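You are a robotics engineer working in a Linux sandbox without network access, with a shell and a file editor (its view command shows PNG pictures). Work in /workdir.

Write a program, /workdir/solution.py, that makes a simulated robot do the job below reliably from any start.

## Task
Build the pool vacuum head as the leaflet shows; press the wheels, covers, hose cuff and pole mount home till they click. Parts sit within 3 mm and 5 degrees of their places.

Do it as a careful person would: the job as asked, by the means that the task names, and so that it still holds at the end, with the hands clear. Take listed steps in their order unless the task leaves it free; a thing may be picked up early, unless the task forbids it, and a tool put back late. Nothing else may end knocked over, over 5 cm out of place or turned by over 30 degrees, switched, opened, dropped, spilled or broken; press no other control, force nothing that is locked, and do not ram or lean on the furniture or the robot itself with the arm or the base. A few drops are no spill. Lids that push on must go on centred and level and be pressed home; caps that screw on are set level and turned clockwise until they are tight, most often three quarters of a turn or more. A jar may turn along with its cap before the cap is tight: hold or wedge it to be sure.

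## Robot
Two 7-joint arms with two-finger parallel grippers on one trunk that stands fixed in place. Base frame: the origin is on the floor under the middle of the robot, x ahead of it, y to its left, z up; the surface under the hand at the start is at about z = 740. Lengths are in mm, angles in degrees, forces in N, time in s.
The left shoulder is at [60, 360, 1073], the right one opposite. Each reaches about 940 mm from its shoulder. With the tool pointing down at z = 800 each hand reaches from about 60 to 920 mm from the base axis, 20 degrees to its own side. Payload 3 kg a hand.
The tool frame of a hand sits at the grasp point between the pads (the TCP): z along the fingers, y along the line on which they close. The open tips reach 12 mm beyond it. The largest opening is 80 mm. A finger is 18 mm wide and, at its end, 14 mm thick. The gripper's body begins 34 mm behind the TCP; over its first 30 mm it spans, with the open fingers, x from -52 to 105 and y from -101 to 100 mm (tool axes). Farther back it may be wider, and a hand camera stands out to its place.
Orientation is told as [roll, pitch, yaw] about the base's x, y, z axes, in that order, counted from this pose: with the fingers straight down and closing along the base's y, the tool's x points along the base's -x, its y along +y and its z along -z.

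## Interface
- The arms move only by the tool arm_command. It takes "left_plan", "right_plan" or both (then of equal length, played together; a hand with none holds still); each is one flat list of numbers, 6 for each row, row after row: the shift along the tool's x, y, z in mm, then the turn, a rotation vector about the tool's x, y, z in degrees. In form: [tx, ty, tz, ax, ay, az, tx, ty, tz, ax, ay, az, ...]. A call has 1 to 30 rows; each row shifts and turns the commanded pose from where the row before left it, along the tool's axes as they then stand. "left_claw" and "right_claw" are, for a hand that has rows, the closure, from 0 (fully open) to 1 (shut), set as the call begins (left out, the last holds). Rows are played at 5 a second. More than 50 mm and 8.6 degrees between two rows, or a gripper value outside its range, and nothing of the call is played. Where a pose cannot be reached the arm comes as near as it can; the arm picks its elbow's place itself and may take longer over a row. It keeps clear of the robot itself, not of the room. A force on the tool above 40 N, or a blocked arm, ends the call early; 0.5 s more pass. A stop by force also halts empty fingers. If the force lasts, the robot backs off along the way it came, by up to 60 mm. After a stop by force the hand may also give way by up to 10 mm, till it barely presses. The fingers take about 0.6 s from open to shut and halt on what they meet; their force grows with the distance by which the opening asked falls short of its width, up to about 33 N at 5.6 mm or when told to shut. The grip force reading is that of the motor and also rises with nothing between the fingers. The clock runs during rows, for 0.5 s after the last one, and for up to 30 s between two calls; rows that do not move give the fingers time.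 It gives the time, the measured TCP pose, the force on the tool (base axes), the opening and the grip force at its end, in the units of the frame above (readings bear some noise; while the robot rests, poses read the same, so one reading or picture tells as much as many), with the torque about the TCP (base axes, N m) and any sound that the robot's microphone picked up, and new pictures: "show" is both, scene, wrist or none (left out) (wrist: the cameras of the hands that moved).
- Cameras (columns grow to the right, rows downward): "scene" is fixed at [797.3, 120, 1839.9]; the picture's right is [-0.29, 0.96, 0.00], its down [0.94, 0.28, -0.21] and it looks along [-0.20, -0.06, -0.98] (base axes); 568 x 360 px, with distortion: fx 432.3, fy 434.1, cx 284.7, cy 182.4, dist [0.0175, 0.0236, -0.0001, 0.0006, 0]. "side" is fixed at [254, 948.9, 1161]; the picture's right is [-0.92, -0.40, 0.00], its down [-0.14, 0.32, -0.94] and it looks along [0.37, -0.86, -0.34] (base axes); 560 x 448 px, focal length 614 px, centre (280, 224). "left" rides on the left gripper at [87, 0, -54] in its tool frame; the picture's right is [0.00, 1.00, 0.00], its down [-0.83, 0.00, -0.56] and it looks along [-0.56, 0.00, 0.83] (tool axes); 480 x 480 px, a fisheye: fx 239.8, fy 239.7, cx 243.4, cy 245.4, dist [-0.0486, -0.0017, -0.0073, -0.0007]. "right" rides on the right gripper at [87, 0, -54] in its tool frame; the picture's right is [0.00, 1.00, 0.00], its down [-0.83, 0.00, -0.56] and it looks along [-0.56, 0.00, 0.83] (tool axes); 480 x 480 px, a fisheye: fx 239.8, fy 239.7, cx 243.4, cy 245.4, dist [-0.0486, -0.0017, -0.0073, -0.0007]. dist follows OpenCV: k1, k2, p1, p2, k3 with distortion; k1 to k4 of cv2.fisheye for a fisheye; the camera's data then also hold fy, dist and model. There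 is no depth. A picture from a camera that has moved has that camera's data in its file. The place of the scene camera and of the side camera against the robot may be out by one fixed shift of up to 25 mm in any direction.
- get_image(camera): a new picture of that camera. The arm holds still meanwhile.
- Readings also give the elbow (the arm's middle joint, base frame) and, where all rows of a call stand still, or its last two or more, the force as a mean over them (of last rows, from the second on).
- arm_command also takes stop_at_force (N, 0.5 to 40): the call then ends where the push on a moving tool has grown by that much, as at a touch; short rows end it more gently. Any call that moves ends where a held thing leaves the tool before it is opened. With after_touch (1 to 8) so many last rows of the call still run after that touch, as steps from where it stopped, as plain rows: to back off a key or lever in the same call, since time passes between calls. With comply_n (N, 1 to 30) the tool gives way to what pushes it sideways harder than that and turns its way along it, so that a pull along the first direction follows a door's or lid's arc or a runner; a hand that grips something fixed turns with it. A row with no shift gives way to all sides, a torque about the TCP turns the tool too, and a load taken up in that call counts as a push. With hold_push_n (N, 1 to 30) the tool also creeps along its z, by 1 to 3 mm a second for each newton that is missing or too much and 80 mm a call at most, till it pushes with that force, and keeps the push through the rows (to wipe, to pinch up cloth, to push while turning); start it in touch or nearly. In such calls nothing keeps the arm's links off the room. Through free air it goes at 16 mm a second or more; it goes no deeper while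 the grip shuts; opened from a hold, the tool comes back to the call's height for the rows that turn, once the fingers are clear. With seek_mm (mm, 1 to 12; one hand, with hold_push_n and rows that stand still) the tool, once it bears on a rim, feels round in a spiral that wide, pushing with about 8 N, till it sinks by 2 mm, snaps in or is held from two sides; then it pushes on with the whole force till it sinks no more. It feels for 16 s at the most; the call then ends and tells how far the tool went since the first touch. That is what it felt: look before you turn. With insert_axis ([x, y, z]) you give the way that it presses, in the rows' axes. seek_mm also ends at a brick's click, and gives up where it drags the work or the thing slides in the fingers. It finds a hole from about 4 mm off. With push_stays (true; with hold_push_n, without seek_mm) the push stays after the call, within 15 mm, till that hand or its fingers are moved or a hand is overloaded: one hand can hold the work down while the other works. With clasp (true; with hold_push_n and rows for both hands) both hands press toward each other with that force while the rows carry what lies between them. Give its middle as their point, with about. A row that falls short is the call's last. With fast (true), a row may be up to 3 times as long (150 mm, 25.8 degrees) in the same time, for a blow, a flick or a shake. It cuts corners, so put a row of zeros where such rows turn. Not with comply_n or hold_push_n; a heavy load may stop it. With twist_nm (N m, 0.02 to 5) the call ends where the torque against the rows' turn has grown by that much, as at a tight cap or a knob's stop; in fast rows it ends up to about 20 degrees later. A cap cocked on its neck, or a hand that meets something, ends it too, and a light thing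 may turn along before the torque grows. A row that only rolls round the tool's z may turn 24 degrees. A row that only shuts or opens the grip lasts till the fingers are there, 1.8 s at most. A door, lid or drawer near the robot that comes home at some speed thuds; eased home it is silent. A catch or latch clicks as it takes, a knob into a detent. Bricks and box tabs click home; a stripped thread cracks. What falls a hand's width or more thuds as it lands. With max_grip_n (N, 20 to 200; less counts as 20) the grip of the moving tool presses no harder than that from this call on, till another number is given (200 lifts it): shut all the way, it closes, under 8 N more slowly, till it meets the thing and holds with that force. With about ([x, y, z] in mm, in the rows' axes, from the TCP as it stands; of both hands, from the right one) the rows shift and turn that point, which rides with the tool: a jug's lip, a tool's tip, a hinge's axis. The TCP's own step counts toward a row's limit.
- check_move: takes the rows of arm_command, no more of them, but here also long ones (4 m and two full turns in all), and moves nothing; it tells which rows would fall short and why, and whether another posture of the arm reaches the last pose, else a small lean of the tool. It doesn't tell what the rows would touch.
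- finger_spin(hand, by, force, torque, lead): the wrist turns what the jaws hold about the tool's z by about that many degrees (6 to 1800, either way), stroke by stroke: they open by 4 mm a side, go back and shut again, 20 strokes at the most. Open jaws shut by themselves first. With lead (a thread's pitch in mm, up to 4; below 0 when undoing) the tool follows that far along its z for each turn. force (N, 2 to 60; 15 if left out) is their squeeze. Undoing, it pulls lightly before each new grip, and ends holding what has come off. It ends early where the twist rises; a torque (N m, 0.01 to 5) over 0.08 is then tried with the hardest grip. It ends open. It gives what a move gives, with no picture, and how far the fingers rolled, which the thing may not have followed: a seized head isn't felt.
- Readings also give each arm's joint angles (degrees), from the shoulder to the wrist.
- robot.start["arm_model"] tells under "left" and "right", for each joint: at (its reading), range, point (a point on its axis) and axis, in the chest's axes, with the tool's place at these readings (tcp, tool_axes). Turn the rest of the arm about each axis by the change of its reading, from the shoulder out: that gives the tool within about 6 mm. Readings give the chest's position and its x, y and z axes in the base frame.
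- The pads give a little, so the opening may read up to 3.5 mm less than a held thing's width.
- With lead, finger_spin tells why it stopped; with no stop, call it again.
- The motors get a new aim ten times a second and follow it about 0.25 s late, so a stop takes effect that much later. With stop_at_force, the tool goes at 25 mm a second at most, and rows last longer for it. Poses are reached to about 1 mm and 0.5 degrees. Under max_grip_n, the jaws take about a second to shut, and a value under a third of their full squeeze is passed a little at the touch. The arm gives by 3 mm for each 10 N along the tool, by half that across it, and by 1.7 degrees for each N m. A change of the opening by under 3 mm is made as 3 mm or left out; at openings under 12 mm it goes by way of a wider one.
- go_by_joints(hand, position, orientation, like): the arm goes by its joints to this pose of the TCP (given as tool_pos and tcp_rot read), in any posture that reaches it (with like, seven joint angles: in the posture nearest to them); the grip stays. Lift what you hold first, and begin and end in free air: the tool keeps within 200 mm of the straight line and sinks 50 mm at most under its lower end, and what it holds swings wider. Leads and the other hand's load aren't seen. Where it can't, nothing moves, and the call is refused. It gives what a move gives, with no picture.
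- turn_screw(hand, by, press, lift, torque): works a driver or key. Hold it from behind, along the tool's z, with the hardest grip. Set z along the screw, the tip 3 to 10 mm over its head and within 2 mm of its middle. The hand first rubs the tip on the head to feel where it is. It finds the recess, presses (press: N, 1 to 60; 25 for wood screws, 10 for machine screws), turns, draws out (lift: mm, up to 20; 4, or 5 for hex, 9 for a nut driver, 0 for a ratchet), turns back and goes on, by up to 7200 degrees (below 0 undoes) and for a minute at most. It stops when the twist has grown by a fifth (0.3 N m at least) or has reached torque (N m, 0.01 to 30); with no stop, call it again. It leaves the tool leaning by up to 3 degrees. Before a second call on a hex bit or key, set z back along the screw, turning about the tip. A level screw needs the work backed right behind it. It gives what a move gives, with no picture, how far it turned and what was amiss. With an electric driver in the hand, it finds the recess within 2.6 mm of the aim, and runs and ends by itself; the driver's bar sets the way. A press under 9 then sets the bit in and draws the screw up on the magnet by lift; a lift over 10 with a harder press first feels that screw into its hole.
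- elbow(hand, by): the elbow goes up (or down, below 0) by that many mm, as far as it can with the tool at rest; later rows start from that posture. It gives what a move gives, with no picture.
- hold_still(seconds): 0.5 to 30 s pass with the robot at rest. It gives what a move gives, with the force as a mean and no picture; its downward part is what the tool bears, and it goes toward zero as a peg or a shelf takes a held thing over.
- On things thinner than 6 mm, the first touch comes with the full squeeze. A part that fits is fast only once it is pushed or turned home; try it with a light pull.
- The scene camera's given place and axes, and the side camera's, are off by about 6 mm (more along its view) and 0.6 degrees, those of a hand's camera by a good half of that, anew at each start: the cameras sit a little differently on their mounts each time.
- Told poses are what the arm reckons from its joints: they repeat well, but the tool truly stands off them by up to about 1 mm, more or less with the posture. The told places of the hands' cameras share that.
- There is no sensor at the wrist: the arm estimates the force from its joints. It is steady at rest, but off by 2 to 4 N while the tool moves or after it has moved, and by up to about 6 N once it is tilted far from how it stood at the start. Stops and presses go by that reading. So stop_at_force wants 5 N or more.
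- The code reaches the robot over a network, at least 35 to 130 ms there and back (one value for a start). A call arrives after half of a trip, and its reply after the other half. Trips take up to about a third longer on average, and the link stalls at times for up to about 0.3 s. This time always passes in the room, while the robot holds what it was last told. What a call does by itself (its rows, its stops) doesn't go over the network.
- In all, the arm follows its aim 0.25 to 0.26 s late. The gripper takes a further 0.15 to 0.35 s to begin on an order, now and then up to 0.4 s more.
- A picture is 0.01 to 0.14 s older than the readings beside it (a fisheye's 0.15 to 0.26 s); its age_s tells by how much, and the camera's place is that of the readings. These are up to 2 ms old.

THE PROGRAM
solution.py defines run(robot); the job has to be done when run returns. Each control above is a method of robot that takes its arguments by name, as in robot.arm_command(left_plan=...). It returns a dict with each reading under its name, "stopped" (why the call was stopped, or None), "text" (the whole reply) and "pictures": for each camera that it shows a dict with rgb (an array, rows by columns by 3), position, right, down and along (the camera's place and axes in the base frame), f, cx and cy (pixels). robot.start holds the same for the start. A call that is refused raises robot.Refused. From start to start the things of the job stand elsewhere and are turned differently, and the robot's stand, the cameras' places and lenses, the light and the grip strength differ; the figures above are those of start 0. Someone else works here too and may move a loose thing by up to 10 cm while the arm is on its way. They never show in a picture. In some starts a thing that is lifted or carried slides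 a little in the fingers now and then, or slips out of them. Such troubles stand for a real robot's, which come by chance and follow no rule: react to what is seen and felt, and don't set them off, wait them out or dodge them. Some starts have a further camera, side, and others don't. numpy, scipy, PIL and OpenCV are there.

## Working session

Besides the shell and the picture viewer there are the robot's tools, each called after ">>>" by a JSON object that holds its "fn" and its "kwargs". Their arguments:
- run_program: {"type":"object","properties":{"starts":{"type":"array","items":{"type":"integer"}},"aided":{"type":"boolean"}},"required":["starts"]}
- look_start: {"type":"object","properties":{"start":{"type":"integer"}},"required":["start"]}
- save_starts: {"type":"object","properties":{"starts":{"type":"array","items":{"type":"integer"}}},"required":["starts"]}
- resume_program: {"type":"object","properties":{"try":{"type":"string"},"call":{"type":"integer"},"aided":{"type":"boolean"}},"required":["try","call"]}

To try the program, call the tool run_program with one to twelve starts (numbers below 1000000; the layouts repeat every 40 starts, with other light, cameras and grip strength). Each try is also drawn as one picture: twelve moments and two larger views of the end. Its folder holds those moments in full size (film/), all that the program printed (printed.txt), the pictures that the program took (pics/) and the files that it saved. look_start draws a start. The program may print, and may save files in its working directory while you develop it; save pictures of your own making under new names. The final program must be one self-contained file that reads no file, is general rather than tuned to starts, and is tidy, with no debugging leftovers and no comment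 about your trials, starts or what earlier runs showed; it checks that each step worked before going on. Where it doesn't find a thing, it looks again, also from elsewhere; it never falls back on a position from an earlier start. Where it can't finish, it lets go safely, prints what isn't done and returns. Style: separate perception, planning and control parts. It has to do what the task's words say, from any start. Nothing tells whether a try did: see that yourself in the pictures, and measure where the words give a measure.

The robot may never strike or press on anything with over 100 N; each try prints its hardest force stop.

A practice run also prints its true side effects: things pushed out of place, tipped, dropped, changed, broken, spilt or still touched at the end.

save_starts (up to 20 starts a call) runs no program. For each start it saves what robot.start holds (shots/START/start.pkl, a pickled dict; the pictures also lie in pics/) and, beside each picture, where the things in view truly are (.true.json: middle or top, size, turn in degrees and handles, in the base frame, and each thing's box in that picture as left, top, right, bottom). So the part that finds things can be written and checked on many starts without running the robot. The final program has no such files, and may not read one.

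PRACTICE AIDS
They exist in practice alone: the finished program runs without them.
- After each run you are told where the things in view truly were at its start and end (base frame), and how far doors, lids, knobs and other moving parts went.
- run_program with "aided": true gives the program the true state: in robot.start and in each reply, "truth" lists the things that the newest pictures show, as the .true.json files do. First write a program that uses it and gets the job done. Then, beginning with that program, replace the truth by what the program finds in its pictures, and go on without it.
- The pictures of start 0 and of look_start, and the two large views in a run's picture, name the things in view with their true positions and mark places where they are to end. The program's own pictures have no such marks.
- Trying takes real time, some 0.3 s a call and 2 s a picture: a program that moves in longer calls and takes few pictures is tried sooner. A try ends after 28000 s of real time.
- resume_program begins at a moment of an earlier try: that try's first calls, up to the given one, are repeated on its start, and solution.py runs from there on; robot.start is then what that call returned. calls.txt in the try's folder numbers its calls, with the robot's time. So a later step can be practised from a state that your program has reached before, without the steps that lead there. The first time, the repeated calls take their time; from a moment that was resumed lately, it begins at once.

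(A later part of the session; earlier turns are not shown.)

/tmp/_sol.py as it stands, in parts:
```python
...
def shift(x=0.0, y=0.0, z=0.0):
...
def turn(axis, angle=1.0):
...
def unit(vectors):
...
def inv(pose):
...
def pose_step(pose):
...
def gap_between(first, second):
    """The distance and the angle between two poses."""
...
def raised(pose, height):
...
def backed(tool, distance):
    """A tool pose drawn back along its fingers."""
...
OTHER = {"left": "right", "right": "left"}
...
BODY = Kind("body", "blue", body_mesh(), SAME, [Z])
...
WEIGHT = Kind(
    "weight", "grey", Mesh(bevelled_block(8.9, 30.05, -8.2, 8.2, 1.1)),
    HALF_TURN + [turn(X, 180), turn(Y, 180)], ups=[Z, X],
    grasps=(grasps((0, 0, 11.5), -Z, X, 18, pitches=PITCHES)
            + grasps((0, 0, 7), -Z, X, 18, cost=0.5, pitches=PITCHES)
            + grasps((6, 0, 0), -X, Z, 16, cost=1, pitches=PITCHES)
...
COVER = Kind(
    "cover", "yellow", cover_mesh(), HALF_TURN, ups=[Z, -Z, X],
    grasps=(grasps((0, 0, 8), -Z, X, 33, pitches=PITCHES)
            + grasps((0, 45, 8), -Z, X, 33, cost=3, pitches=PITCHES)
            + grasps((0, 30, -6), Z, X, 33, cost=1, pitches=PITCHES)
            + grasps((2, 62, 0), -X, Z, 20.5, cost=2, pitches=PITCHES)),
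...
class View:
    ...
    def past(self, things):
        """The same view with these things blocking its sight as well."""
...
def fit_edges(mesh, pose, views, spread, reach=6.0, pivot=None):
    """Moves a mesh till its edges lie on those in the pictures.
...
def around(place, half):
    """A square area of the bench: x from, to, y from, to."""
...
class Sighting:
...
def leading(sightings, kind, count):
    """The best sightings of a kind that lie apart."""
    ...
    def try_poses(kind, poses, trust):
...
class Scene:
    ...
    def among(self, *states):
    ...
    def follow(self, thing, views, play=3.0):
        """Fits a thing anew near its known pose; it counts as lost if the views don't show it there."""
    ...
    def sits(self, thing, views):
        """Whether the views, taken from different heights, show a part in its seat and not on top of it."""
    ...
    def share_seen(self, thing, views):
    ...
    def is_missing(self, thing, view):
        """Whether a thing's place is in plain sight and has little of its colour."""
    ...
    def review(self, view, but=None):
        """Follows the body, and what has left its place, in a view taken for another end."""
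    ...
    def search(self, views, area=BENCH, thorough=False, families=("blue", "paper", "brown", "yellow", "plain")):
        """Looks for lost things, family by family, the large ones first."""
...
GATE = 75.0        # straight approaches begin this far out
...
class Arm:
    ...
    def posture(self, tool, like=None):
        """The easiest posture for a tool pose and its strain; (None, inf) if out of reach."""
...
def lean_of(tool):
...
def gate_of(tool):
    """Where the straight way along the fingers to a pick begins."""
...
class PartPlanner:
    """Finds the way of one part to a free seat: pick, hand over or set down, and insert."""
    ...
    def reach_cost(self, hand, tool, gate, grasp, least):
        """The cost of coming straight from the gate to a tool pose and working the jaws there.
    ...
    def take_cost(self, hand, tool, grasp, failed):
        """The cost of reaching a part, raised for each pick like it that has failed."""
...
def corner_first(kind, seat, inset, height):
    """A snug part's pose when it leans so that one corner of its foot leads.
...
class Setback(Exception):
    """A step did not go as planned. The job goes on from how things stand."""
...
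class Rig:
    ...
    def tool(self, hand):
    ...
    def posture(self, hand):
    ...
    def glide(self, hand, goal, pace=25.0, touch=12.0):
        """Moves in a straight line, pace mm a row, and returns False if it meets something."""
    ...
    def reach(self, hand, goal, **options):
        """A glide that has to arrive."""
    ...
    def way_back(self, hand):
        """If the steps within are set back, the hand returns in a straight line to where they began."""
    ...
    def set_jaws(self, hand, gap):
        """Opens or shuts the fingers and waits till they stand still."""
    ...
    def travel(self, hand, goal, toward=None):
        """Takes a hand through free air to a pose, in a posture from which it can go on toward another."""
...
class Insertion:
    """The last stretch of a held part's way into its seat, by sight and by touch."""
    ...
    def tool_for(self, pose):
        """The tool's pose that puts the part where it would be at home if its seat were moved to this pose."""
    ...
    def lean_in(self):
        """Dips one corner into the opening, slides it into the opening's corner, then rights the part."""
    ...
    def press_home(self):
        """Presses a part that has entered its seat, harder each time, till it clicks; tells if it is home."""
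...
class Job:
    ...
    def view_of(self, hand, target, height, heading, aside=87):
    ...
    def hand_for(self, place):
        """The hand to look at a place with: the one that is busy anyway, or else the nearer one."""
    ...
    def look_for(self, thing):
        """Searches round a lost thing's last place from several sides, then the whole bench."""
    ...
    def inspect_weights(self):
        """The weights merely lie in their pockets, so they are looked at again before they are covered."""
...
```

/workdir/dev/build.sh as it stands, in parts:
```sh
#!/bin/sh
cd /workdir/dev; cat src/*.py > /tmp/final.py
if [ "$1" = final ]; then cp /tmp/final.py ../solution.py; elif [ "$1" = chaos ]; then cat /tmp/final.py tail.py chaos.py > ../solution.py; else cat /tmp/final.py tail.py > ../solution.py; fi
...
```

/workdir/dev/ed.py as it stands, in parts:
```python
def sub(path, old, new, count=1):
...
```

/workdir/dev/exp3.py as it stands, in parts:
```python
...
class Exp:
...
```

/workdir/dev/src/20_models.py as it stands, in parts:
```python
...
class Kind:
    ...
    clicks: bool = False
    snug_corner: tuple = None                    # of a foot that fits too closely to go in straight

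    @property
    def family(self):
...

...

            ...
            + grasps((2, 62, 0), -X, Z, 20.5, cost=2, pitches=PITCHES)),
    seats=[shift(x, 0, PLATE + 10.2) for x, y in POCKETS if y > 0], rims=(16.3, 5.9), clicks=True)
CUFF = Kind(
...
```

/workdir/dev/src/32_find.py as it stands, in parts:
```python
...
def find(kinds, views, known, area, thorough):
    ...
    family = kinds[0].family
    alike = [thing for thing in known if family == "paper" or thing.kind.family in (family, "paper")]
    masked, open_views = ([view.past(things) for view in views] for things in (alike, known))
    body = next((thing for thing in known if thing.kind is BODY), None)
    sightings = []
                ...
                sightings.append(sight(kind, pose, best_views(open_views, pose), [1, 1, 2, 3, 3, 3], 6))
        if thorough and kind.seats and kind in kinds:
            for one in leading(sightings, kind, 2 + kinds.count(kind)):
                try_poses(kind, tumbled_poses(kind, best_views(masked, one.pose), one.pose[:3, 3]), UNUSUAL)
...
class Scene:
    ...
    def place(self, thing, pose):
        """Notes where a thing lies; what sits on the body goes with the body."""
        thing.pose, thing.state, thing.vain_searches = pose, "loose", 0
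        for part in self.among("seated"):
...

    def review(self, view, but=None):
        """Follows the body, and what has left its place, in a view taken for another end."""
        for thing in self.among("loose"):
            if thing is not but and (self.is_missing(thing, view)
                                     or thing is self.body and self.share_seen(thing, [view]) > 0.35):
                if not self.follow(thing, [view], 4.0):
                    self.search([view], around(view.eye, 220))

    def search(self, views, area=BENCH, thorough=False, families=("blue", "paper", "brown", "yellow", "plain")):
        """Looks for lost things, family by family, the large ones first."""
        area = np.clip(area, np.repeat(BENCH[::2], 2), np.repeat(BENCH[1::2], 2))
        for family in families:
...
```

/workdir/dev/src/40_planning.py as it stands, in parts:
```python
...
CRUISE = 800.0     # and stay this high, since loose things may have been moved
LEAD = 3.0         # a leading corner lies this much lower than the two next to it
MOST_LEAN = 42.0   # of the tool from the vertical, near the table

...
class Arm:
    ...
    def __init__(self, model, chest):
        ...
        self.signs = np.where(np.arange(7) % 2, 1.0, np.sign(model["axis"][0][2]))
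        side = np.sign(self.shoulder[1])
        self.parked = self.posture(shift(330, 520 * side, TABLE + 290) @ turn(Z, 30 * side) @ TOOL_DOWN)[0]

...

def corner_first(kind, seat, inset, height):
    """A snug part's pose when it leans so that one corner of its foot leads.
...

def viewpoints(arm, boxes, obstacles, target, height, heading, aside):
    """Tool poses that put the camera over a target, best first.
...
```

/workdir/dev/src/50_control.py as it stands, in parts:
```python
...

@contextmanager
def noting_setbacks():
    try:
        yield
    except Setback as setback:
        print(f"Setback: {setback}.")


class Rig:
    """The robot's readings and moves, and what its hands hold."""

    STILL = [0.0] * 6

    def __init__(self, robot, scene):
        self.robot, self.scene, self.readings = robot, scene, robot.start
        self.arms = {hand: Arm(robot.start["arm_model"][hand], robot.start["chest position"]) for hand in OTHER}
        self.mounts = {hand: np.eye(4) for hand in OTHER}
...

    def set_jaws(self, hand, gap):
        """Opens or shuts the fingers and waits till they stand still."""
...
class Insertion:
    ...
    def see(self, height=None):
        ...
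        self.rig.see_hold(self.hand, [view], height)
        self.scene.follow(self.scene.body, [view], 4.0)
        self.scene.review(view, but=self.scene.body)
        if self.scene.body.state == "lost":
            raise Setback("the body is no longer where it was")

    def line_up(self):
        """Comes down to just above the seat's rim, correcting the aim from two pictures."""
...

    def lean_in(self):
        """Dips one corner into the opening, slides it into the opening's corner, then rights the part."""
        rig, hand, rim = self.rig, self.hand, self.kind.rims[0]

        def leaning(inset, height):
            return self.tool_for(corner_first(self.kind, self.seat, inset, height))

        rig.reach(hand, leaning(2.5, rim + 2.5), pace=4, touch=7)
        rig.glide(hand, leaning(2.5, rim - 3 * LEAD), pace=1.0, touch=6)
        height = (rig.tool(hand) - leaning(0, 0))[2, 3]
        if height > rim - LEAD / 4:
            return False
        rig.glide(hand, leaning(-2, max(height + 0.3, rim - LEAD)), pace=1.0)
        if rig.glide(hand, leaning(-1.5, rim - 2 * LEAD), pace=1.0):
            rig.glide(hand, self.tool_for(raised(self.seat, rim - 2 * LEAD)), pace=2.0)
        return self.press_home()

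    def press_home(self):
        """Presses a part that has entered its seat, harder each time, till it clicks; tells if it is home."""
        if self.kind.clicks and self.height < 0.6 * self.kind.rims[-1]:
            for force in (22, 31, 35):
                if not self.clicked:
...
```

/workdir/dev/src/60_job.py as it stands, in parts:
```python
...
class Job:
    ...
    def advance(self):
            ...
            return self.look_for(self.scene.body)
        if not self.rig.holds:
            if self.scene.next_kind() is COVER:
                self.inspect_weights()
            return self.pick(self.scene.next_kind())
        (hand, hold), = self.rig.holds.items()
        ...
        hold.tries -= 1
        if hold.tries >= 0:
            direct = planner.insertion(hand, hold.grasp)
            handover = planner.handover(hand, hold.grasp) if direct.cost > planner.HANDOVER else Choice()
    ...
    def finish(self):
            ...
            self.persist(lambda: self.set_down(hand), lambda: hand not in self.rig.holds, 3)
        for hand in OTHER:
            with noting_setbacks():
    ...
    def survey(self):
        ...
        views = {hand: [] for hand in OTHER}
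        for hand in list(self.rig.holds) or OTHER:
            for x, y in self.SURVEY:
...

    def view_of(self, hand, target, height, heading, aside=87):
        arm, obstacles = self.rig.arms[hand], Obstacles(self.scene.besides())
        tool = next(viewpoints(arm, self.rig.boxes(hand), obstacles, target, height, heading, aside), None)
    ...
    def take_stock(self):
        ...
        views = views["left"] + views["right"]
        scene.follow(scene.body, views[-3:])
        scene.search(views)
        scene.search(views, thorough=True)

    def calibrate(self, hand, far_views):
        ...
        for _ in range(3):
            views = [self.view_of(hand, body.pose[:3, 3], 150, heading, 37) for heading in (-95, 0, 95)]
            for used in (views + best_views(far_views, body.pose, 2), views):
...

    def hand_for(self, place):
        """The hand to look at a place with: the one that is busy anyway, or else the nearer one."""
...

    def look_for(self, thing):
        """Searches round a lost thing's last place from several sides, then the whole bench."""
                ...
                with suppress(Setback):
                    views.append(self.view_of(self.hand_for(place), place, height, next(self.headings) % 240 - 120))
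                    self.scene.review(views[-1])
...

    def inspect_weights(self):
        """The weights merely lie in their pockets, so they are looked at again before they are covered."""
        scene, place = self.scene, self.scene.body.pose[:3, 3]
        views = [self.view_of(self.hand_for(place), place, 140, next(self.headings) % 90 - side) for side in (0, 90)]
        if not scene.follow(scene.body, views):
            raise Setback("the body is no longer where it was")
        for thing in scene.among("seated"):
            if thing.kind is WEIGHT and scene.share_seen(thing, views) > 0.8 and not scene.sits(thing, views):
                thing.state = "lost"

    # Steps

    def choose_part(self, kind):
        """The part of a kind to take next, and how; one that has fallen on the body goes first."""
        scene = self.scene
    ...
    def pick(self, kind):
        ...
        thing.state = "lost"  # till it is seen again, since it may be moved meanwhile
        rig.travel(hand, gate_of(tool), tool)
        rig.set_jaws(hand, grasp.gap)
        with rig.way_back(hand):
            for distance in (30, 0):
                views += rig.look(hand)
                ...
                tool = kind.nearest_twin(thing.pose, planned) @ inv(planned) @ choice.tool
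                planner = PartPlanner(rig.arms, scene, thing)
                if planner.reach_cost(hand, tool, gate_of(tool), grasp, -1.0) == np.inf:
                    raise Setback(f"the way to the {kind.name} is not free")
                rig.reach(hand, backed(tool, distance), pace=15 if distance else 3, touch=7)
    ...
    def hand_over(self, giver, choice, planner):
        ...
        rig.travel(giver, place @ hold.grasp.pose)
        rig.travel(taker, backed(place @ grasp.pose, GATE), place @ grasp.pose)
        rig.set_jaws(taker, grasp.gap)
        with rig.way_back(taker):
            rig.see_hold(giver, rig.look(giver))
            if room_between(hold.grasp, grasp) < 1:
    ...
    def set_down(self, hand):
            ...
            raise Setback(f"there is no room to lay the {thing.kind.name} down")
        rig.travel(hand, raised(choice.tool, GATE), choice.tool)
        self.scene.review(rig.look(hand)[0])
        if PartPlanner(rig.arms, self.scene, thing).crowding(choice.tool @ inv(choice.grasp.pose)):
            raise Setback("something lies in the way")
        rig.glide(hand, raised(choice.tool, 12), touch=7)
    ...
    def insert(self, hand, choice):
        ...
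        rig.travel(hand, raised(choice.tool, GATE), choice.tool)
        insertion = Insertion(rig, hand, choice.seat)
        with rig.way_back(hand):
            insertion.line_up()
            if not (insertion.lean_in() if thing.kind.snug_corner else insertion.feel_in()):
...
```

```bash
cd /workdir/dev; cat > /tmp/a.py <<'E'
exec(open('/workdir/dev/lib.py').read())
np.set_printoptions(suppress=True,linewidth=200)
for f in sorted(glob.glob('/workdir/runs/018_start*/log.pkl')):
    f=f.split('/')[-2]; R=Run(f); tr=open(f'/workdir/runs/{f}/trace.txt').read().splitlines()
    for n in R.looks():
        sc=R.scene(n); held=[t for t in sc.things if t.state=='held' and t.kind is COVER]
        if not held: continue
        rel=inv(sc.body.pose)@held[0].pose
        if abs(abs(rel[0,3])-68)>5 or rel[2,3]>44: continue
        v=R.view(n)
        if v.hand not in R.states[n]['holds']: continue
        fit=fit_edges(COVER.mesh,held[0].pose,[v],[2,2,2,0.3,2,2],6,v.tool)
        d=pose_step(inv(v.tool)@fit.pose@inv(held[0].pose)@v.tool)
        nxt=[l for l in tr if any(f'#{m} ' in l for m in (n+1,n+2)) and 'touch\': 6' in l and 'pace\': 1.0' in l]
        print(f[-3:],n,v.hand[0],np.round(d,1),round(fit.support,2),nxt[0].split('body')[1] if nxt else '')
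E
python /tmp/a.py
```

```text
106 297 r [-0.  0.  0.  0.  0. -0.] 0.79  67.9 0.1 24.5
107 363 l [-0.   0.  -0.   0.2 -0.  -0. ] 0.82  -67.4 0.2 24.5
109 295 r [ 0.  -0.  -0.1  0.  -0.   0. ] 0.8  68.3 0.7 24.3
111 305 r [-0.   0.   0.1  0.   0.1  0. ] 0.89  -67.8 -0.3 28.8
111 309 r [-0.  -0.   0.1  0.   0.   0. ] 0.89  -66.6 0.5 29.3
111 313 r [ 0. -0. -0.  0. -0.  0.] 0.88  -68.9 -1.3 29.0
111 317 r [ 0.  0. -0.  0. -0. -0.] 0.88  -66.8 -1.6 29.2
111 321 r [-0.   0.   0.1  0.   0.  -0. ] 0.87  -69.4 0.8 29.2
111 357 r [-0.1  0.   0.7  0.   0.4 -0. ] 0.84  -67.7 -0.3 29.0
111 361 r [-0.  -0.   0.1  0.   0.1  0. ] 0.86  -66.5 0.3 29.3
111 365 r [ 0.  0. -0.  0. -0. -0.] 0.86  -68.4 -0.9 27.8
111 369 r [-0.   0.   0.5  0.1  0.3 -0. ] 0.85  -66.8 -1.3 29.2
111 373 r [ 0. -0. -0.  0. -0.  0.] 0.85  -68.5 0.7 28.5
111 480 l [ 0.  0. -0.  0. -0. -0.] 0.86  -68.0 -0.3 24.5
```

```bash
cd /workdir/dev; cat > /tmp/a.py <<'E'
exec(open('/workdir/dev/lib.py').read())
R=Run('018_start111')
ims=[]
for n in (301,305,309,480):
    sc=R.scene(n); cov=[t for t in sc.things if t.state=='held'][0]
    v=R.view(n); k=3
    im=cv2.resize(np.clip(255*(v.rgb/255.)**0.75,0,255).astype(np.uint8),None,fx=k,fy=k,interpolation=cv2.INTER_CUBIC)
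    draw(im,v.past([cov]),BODY.mesh,sc.body.pose,(255,255,255),k=k); draw(im,v,COVER.mesh,cov.pose,k=k)
    ims.append(im[150:750,270:1170])
sheet(ims,2)
E
python /tmp/a.py
```

```text
(no output)
```

View /workdir/out/m.png

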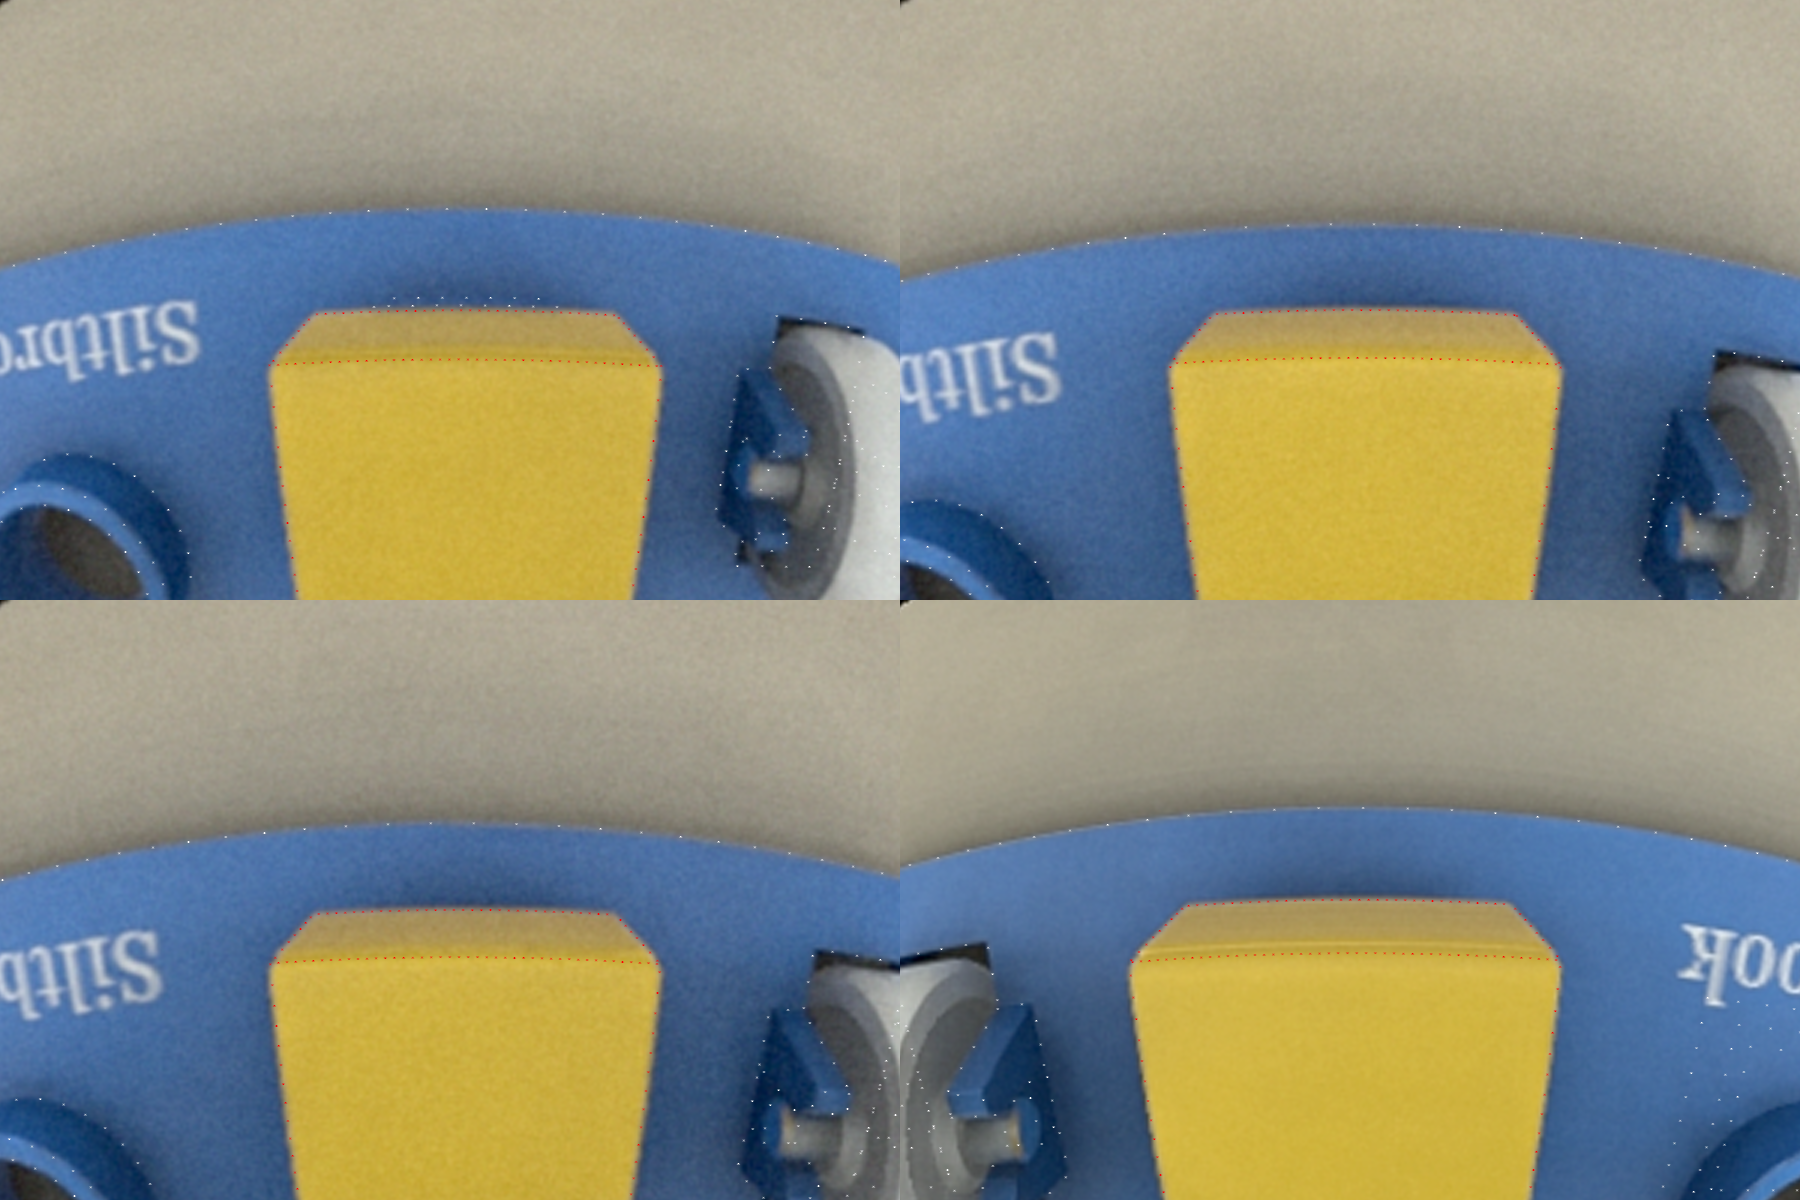

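```bash
cd /workdir/dev; cp -r src /tmp/src_018; python - <<'E'
from ed import *
# corner first for covers too
sub(M,'''    snug_corner: tuple = None                    # of a foot that fits too closely to go in straight
''','''    snug_corner: tuple = None                    # of a foot that fits too closely to go in straight
    hollow: bool = False                         # the foot goes over its seat's wall, not inside it
''')
sub(M,'''rims=(16.3, 5.9), clicks=True)''','''rims=(16.3, 5.9), clicks=True,
    snug_corner=(13.9, 68.6, -10.2), hollow=True)''')
sub(P,'''LEAD = 3.0         # a leading corner lies this much lower than the two next to it
''','')
between(P,'def corner_first','def viewpoints','''def corner_first(kind, seat, sides, play, height):
    """A snug part's pose when it leans so that the corner of its foot on these sides leads.

    That corner is at this height over its place in the seat, with this much play to both its walls.
    It lies lower than the two corners next to it by a third of the seat's depth.
    """
    corner = np.multiply(kind.snug_corner, (*sides, 1))
    lean = turn(np.degrees([-1 / corner[1], 1 / corner[0], 0]) * kind.rims[-1] / 6)
    aside = np.multiply(sides, play if kind.hollow else -play)
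    return seat @ shift(*aside, height) @ shift(*corner) @ lean @ shift(*-corner)


''')
between(K,'    def lean_in','    def press_home','''    def lean_in(self):
        """Dips one corner past the rim, slides it against both walls there, then rights the part."""
        rig, hand, rim = self.rig, self.hand, self.kind.rims[-1]
        play, lead = 1.5 + rim / 9, rim / 3

        def leaning(sides, play, height):
            return self.tool_for(corner_first(self.kind, self.seat, sides, play, height))

        sides = min(itertools.product((1, -1), repeat=2),
                    key=lambda sides: rig.arms[hand].posture(leaning(sides, play, rim))[1])
        rig.reach(hand, leaning(sides, play, rim + 2.5), pace=4, touch=7)
        rig.glide(hand, leaning(sides, play, rim - 3 * lead), pace=1.0, touch=6)
        height = (rig.tool(hand) - leaning(sides, 0, 0))[2, 3]
        if height > rim - lead / 4:
            return False
        rig.glide(hand, leaning(sides, -2, max(height + 0.3, rim - lead)), pace=1.0)
        if rig.glide(hand, leaning(sides, -1.5, rim - 2 * lead), pace=1.0):
            rig.glide(hand, self.tool_for(raised(self.seat, rim - 2 * lead)), pace=2.0)
        return self.press_home()

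''')
# the body: no flips, no losses from oblique views, no searching with a full hand
sub(F,'''    alike = [thing for thing in known if family == "paper" or thing.kind.family in (family, "paper")]
''','''    alike = [thing for thing in known
             if family == "paper" or thing.kind.family in (family, "paper") or thing.state == "held"]
''')
sub(F,'''        if thorough and kind.seats and kind in kinds:
''','''        if kind is BODY:  # its two ends look much the same
            try_poses(kind, [one.pose @ turn(Z, 180) for one in leading(sightings, kind, 1)], 1.0)
        if thorough and kind.seats and kind in kinds:
''')
sub(F,'''        """Notes where a thing lies; what sits on the body goes with the body."""
''','''        """Notes where a thing lies. What sits on the body goes with it, and it is never taken to turn round."""
        if thing is self.body and self.among("seated") and pose[:3, 0] @ thing.pose[:3, 0] < 0:
            pose = pose @ turn(Z, 180)
''')
between(F,'    def review','    def search','''    def review(self, view, but=None):
        """Follows the body, and what has left its place, in a view taken for another end."""
        body, followed = self.body, [self.body.state != "lost"]
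        plain = unit(view.eye - body.pose[:3, 3])[2] > 0.55 and self.share_seen(body, [view]) > 0.35
        for thing in self.among("loose"):
            if thing is not but and (self.is_missing(thing, view) or thing is body and plain):
                followed.append(self.follow(thing, [view], 4.0))
        if not all(followed):
            self.search([view], around(view.eye, 220))

''')
sub(K,'''        self.scene.follow(self.scene.body, [view], 4.0)
        self.scene.review(view, but=self.scene.body)
        if self.scene.body.state == "lost":
''','''        stayed = self.scene.follow(self.scene.body, [view], 4.0)
        self.scene.review(view, but=self.scene.body)
        if not stayed:
''')
sub(J,'''        if self.scene.body.state == "lost":
            return self.look_for(self.scene.body)
        if not self.rig.holds:
''','''        if not self.rig.holds:
            if self.scene.body.state == "lost":
                return self.look_for(self.scene.body)
''')
sub(J,'''        if hold.tries >= 0:
''','''        if hold.tries >= 0 and self.scene.body.state != "lost":
''')
sub(J,"for hand in list(self.rig.holds) or OTHER:","for hand in OTHER:")
between(J,'    def view_of','        arm, obstacles','''    def view_of(self, target, height, heading, aside=87, hand=None):
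        """A view of a place from above, with the nearer hand unless one is named."""
        hand = hand or ("left" if target[1] > 0 else "right")
''')
sub(J,"self.view_of(hand, body.pose[:3, 3], 150, heading, 37)","self.view_of(body.pose[:3, 3], 150, heading, 37, hand)")
between(J,'    def hand_for','    def look_for','')
sub(J,"self.view_of(self.hand_for(place), place, height,","self.view_of(place, height,")
sub(J,'''        scene.follow(scene.body, views[-3:])
        scene.search(views)
''','''        scene.body.state = "lost"
        scene.search(views)
''')
between(J,'    def inspect_weights','    # Steps','''    def inspect_weights(self):
        """The weights merely lie in their pockets, so they are looked at again before they are covered."""
        scene, views = self.scene, []
        doubtful = [thing for thing in scene.among("seated") if thing.kind is WEIGHT]
        while doubtful and len(views) < 4:
            views += [self.view_of(scene.body.pose[:3, 3], 140, next(self.headings) % 90 - side) for side in (0, 90)]
            if not scene.follow(scene.body, views):
                raise Setback("the body is no longer where it was")
            doubtful = [thing for thing in doubtful
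                        if scene.share_seen(thing, views) > 0.8 and not scene.sits(thing, views)]
        for thing in doubtful:
            thing.state = "lost"

''')
E
grep -n "failed" src/*.py
```

```text
src/40_planning.py:276:    def take_cost(self, hand, tool, grasp, failed):
src/40_planning.py:277:        """The cost of reaching a part, raised for each pick like it that has failed."""
src/40_planning.py:279:                + sum(6 for side, other in failed if side == hand and max(gap_between(other, tool)) < 12))
src/40_planning.py:281:    def pick(self, pose, detour=DETOUR, failed=()):
src/40_planning.py:288:            reach = cheapest(Choice(self.take_cost(hand, tool, grasp, failed), tool=tool)
src/40_planning.py:297:            best = cheapest([best] + [Choice(detour + 5 + grasp.cost + self.take_cost(hand, tool, grasp, failed),
src/60_job.py:17:        self.failed_picks = []
src/60_job.py:164:        plans = {thing: PartPlanner(self.rig.arms, scene, thing).pick(thing.pose, failed=self.failed_picks)
src/60_job.py:179:        self.failed_picks.append((hand, tool))
src/60_job.py:196:        self.failed_picks.pop()
```

```bash
cd /workdir/dev; diff -r /tmp/src_018 src | grep -c '^[<>]'; sed -n 1,135p src/60_job.py | grep -n "def \|view_of" ; sed -n 205,300p src/40_planning.py
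```

```text
106
14:    def __init__(self, robot):
20:    def build(self):
27:    def persist(self, step, done, most):
36:    def advance(self):
56:    def finish(self):
69:    def survey(self):
78:    def view_of(self, target, height, heading, aside=87, hand=None):
88:    def take_stock(self):
103:    def calibrate(self, hand, far_views):
107:            views = [self.view_of(body.pose[:3, 3], 150, heading, 37, hand) for heading in (-95, 0, 95)]
117:    def look_for(self, thing):
126:                    views.append(self.view_of(place, height, next(self.headings) % 240 - 120))

    def __init__(self, arms, scene, thing):
        self.arms, self.scene, self.thing, self.kind = arms, scene, thing, thing.kind
        self.obstacles = Obstacles(scene.besides(thing))
        self.insertion = lru_cache(maxsize=None)(self.insertion)
        self.handover = lru_cache(maxsize=None)(self.handover)

    def reach_cost(self, hand, tool, gate, grasp, least):
        """The cost of coming straight from the gate to a tool pose and working the jaws there.

        It is inf if that leaves less room than the least.
        """
        if lean_of(tool) > MOST_LEAN:
            return np.inf
        arm, boxes, room = self.arms[hand], hand_boxes(grasp.gap, grasp.width), 6.0
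        for share in (0, 0.2, 0.45, 0.7, 1):
            room = min(room, self.obstacles.distance(shift(*share * (gate - tool)[:3, 3]) @ tool, boxes, 6))
            if room < least:
                return np.inf
        posture, strain = arm.posture(tool)
        if posture is None:
            return np.inf
        outer = arm.posture(gate, posture)[0]
        if outer is None or np.abs(outer - posture).max() > 45:
            return np.inf
        if self.obstacles.ball_distance(arm.forward([posture, outer])[1]) < BERTH:
            return np.inf
        return strain + (lean_of(tool) / 20) ** 2 + 2 / max(room, 0.5)

    def seat_cost(self, hand, tool, grasp, least):
        if lean_of(tool) > 22 - 4 * least or grasp.width > 40:
            return np.inf
        return self.reach_cost(hand, tool, raised(tool, GATE), grasp, least)

    def insertion(self, hand, grasp):
        """The best free seat for the part as this hand holds it."""
        choices = []
        for seat in self.open_seats:
            for twin in self.kind.turns:
                tool = self.scene.body.pose @ self.kind.seats[seat] @ twin @ grasp.pose
                choices.append(Choice(self.seat_cost(hand, tool, grasp, 0.3), hand, tool, grasp, seat))
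        return cheapest(choices)

    @cached_property
    def open_seats(self):
        """The free seats that no loose thing lies in or over."""
        strays = Obstacles([thing for thing in self.scene.among("loose") if thing not in (self.thing, self.scene.body)])
        seats = {seat: apply(self.scene.body.pose @ self.kind.seats[seat], self.kind.mesh.surface[0])
                 for seat in self.scene.free_seats(self.kind)}
        return [seat for seat, points in seats.items()
                if strays.tree.query(np.vstack([points, points + 15 * Z]), distance_upper_bound=2.5)[0].min() > 2]

    def handover(self, hand, grasp, depth=2):
        """The best grasp for the other hand to take the part in, on its way to a seat."""
        best, taker = Choice(), OTHER[hand]
        for taken in sorted(self.kind.grasps, key=lambda one: one.cost):
            rest = self.HANDOVER + taken.cost
            if rest >= best.cost:
                break
            onward = self.insertion(taker, taken).cost
            if depth > 1 and onward > self.HANDOVER and taken.cost < 1.6:
                onward = min(onward, self.handover(taker, taken, depth - 1).cost)
            if rest + onward < best.cost:
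                meeting = exchange(self.kind, grasp, taken)
                best = cheapest([best, Choice(rest + onward + meeting.cost, taker, meeting.tool, taken)])
        return best

    def onward_cost(self, hand, grasp):
        direct = self.insertion(hand, grasp).cost
        return direct if direct < self.HANDOVER else min(direct, self.handover(hand, grasp).cost)

    def take_cost(self, hand, tool, grasp, failed):
        """The cost of reaching a part, raised for each pick like it that has failed."""
        return (self.reach_cost(hand, tool, gate_of(tool), grasp, 1.2)
                + sum(6 for side, other in failed if side == hand and max(gap_between(other, tool)) < 12))

    def pick(self, pose, detour=DETOUR, failed=()):
        """The best pick of the part at this pose; detour is the cost of setting it down elsewhere."""
        best = Choice()
        for grasp, hand in itertools.product(sorted(self.kind.grasps, key=lambda one: one.cost), self.arms):
            tools = sorted((pose @ twin @ grasp.pose for twin in self.kind.turns), key=lean_of)
            if grasp.cost >= best.cost or lean_of(tools[0]) > MOST_LEAN:
                continue
            reach = cheapest(Choice(self.take_cost(hand, tool, grasp, failed), tool=tool)
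                             for tool in tools if grasp.cost + (lean_of(tool) / 20) ** 2 < best.cost)
            if grasp.cost + reach.cost < best.cost:
                cost = grasp.cost + reach.cost + min(self.onward_cost(hand, grasp), detour)
                best = cheapest([best, Choice(cost, hand, reach.tool, grasp)])
        for grasp in rough_grasps(self.kind, pose) if best.cost > detour + 8 else ():
            if detour + 8 + grasp.cost >= best.cost:
                break
            tool = pose @ grasp.pose
            best = cheapest([best] + [Choice(detour + 5 + grasp.cost + self.take_cost(hand, tool, grasp, failed),
                                             hand, tool, grasp) for hand in self.arms])
        return best
```

```bash
cd /workdir/dev; python - <<'E'
from ed import *
sub(P,'''        side = np.sign(self.shoulder[1])
''','''        self.failures = []  # tool poses at which a step has gone wrong
        side = np.sign(self.shoulder[1])
''')
sub(P,'''        It is inf if that leaves less room than the least.
''','''        It is inf if that leaves less room than the least, and grows with each failure at such a pose.
''')
sub(P,'''        return strain + (lean_of(tool) / 20) ** 2 + 2 / max(room, 0.5)
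''','''        failures = sum(max(gap_between(other, tool)) < 12 for other in arm.failures)
        return strain + (lean_of(tool) / 20) ** 2 + 2 / max(room, 0.5) + 4 * failures
''')
between(P,'    def take_cost','        """The best pick','''    def take_cost(self, hand, tool, grasp, least=1.2):
        return self.reach_cost(hand, tool, gate_of(tool), grasp, least)

    def pick(self, pose, detour=DETOUR):
''')
sub(P,'self.take_cost(hand, tool, grasp, failed)','self.take_cost(hand, tool, grasp)',2)
between(K,'    @contextmanager\n    def way_back','    def set_jaws','''    @contextmanager
    def approach(self, hand, gate, tool):
        """Takes a hand to the gate of a tool pose, for the steps within.

        If they are set back, the hand returns to the gate and the pose is noted as a failure.
        """
        self.arms[hand].failures.append(tool)
        self.travel(hand, gate, tool)
        try:
            yield
        except Setback:
            self.glide(hand, gate, touch=20)
            raise
        self.arms[hand].failures.pop()

''')
sub(J,"        self.failed_picks = []\n","")
sub(J,", failed=self.failed_picks","")
sub(J,'''        self.failed_picks.append((hand, tool))
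''','')
sub(J,'''        rig.travel(hand, gate_of(tool), tool)
        rig.set_jaws(hand, grasp.gap)
        with rig.way_back(hand):
''','''        with rig.approach(hand, gate_of(tool), tool):
            rig.set_jaws(hand, grasp.gap)
''')
sub(J,'''                planner = PartPlanner(rig.arms, scene, thing)
                if planner.reach_cost(hand, tool, gate_of(tool), grasp, -1.0) == np.inf:
''','''                if PartPlanner(rig.arms, scene, thing).take_cost(hand, tool, grasp, -1.0) == np.inf:
''')
sub(J,"        self.failed_picks.pop()\n","")
sub(J,'''        rig.travel(taker, backed(place @ grasp.pose, GATE), place @ grasp.pose)
        rig.set_jaws(taker, grasp.gap)
        with rig.way_back(taker):
''','''        with rig.approach(taker, backed(place @ grasp.pose, GATE), place @ grasp.pose):
            rig.set_jaws(taker, grasp.gap)
''')
sub(J,'''        rig.travel(hand, raised(choice.tool, GATE), choice.tool)
        insertion = Insertion(rig, hand, choice.seat)
        with rig.way_back(hand):
''','''        insertion = Insertion(rig, hand, choice.seat)
        with rig.approach(hand, raised(choice.tool, GATE), choice.tool):
''')
E
./build.sh; cat only.py; sed -n '/def hand_over/,/def check_seated/p' src/60_job.py
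```

```text
2098 solution.py

# ---- development test: the pole mount alone ----
Scene.next_kind = lambda s: POLE_MOUNT
def _only_build(s):
    if s.persist(s.take_stock, lambda: s.scene.among('loose')[2:], 3):
        s.persist(s.advance, lambda: s.scene.among('seated'), 12)
Job.build = _only_build
    def hand_over(self, giver, choice, planner):
        """Passes the part to the other hand in the air, which takes it by other faces."""
        rig, taker = self.rig, choice.hand
        hold, grasp = rig.holds[giver], Grasp(choice.tool, choice.grasp.width)
        place = planner.meeting_place(giver, hold.grasp, grasp)
        if place is None:
            hold.tries = 0
            raise Setback("there is no room for a handover")
        rig.travel(giver, place @ hold.grasp.pose)
        with rig.approach(taker, backed(place @ grasp.pose, GATE), place @ grasp.pose):
            rig.set_jaws(taker, grasp.gap)
            rig.see_hold(giver, rig.look(giver))
            if room_between(hold.grasp, grasp) < 1:
                raise Setback(f"the {hold.thing.kind.name} has slid in the fingers")
            rig.reach(taker, backed(hold.thing.pose @ grasp.pose, 28), touch=7)
            seen = fit_edges(hold.thing.kind.mesh, hold.thing.pose, rig.look(giver, taker), [2.0] * 6, 10)
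            pose = hold.thing.kind.nearest_twin(seen.pose, hold.thing.pose)
            rig.reach(taker, pose @ grasp.pose, pace=4, touch=7)
            self.close_on(taker, hold.thing, pose, grasp)
            rig.release(giver)
            rig.reach(giver, backed(rig.tool(giver), GATE))

    def set_down(self, hand):
        """Lays the held part on bare table. How it comes to rest there has to be seen anew."""
        rig, thing = self.rig, self.rig.holds[hand].thing
        choice = PartPlanner(rig.arms, self.scene, thing).set_down(hand, rig.holds[hand].grasp)
        if choice.cost == np.inf:
            raise Setback(f"there is no room to lay the {thing.kind.name} down")
        rig.travel(hand, raised(choice.tool, GATE), choice.tool)
        self.scene.review(rig.look(hand)[0])
        if PartPlanner(rig.arms, self.scene, thing).crowding(choice.tool @ inv(choice.grasp.pose)):
            raise Setback("something lies in the way")
        rig.glide(hand, raised(choice.tool, 12), touch=7)
        rig.glide(hand, raised(choice.tool, -12), pace=1.5, touch=6)
        rig.release(hand)
        thing.state = "lost"
        rig.reach(hand, gate_of(rig.tool(hand)))

    def insert(self, hand, choice):
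        """Brings the part over its seat, works it in, lets go and checks it."""
        rig, thing = self.rig, self.rig.holds[hand].thing
        insertion = Insertion(rig, hand, choice.seat)
        with rig.approach(hand, raised(choice.tool, GATE), choice.tool):
            insertion.line_up()
            if not (insertion.lean_in() if thing.kind.snug_corner else insertion.feel_in()):
                raise Setback(f"the {thing.kind.name} would not go in")
        rig.release(hand)
        thing.state, thing.seat = "seated", choice.seat
        self.check_seated(hand, thing, insertion.clicked)

    def check_seated(self, hand, thing, clicked):
```

```bash
cd /workdir/dev; python - <<'E'
from ed import *
sub(J,'''        insertion = Insertion(rig, hand, choice.seat)
        with rig.approach(hand, raised(choice.tool, GATE), choice.tool):
''','''        with rig.approach(hand, raised(choice.tool, GATE), choice.tool):
            insertion = Insertion(rig, hand, choice.seat)
''')
E
cat > only.py <<'E'

# ---- development test: covers and pole mount alone, with errors put in ----
Scene.next_kind = lambda s: COVER if s.free_seats(COVER) else POLE_MOUNT
def _only_build(s):
    if s.persist(s.take_stock, lambda: s.scene.among('loose')[2:], 3):
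        for count in range(3): s.persist(s.advance, lambda: len(s.scene.among('seated')) > count, 8)
Job.build = _only_build
_init = Insertion.__init__
def _init2(s, *a):
    _init(s, *a); rng = _T.setdefault('rng', np.random.default_rng(int(abs(s.scene.body.pose[0, 3]) * 1000)))
    e = np.r_[rng.choice([-1.2, -0.6, 0.6, 1.2], 2), 0, 0, 0, rng.choice([-0.5, 0, 0.5])] * (s.kind is COVER); s.place = s.place @ step_pose(e); _p('ERROR', e[[0, 1, 5]])
Insertion.__init__ = _init2
E
./build.sh; cat only.py >> ../solution.py
```

```text
2098 solution.py
```

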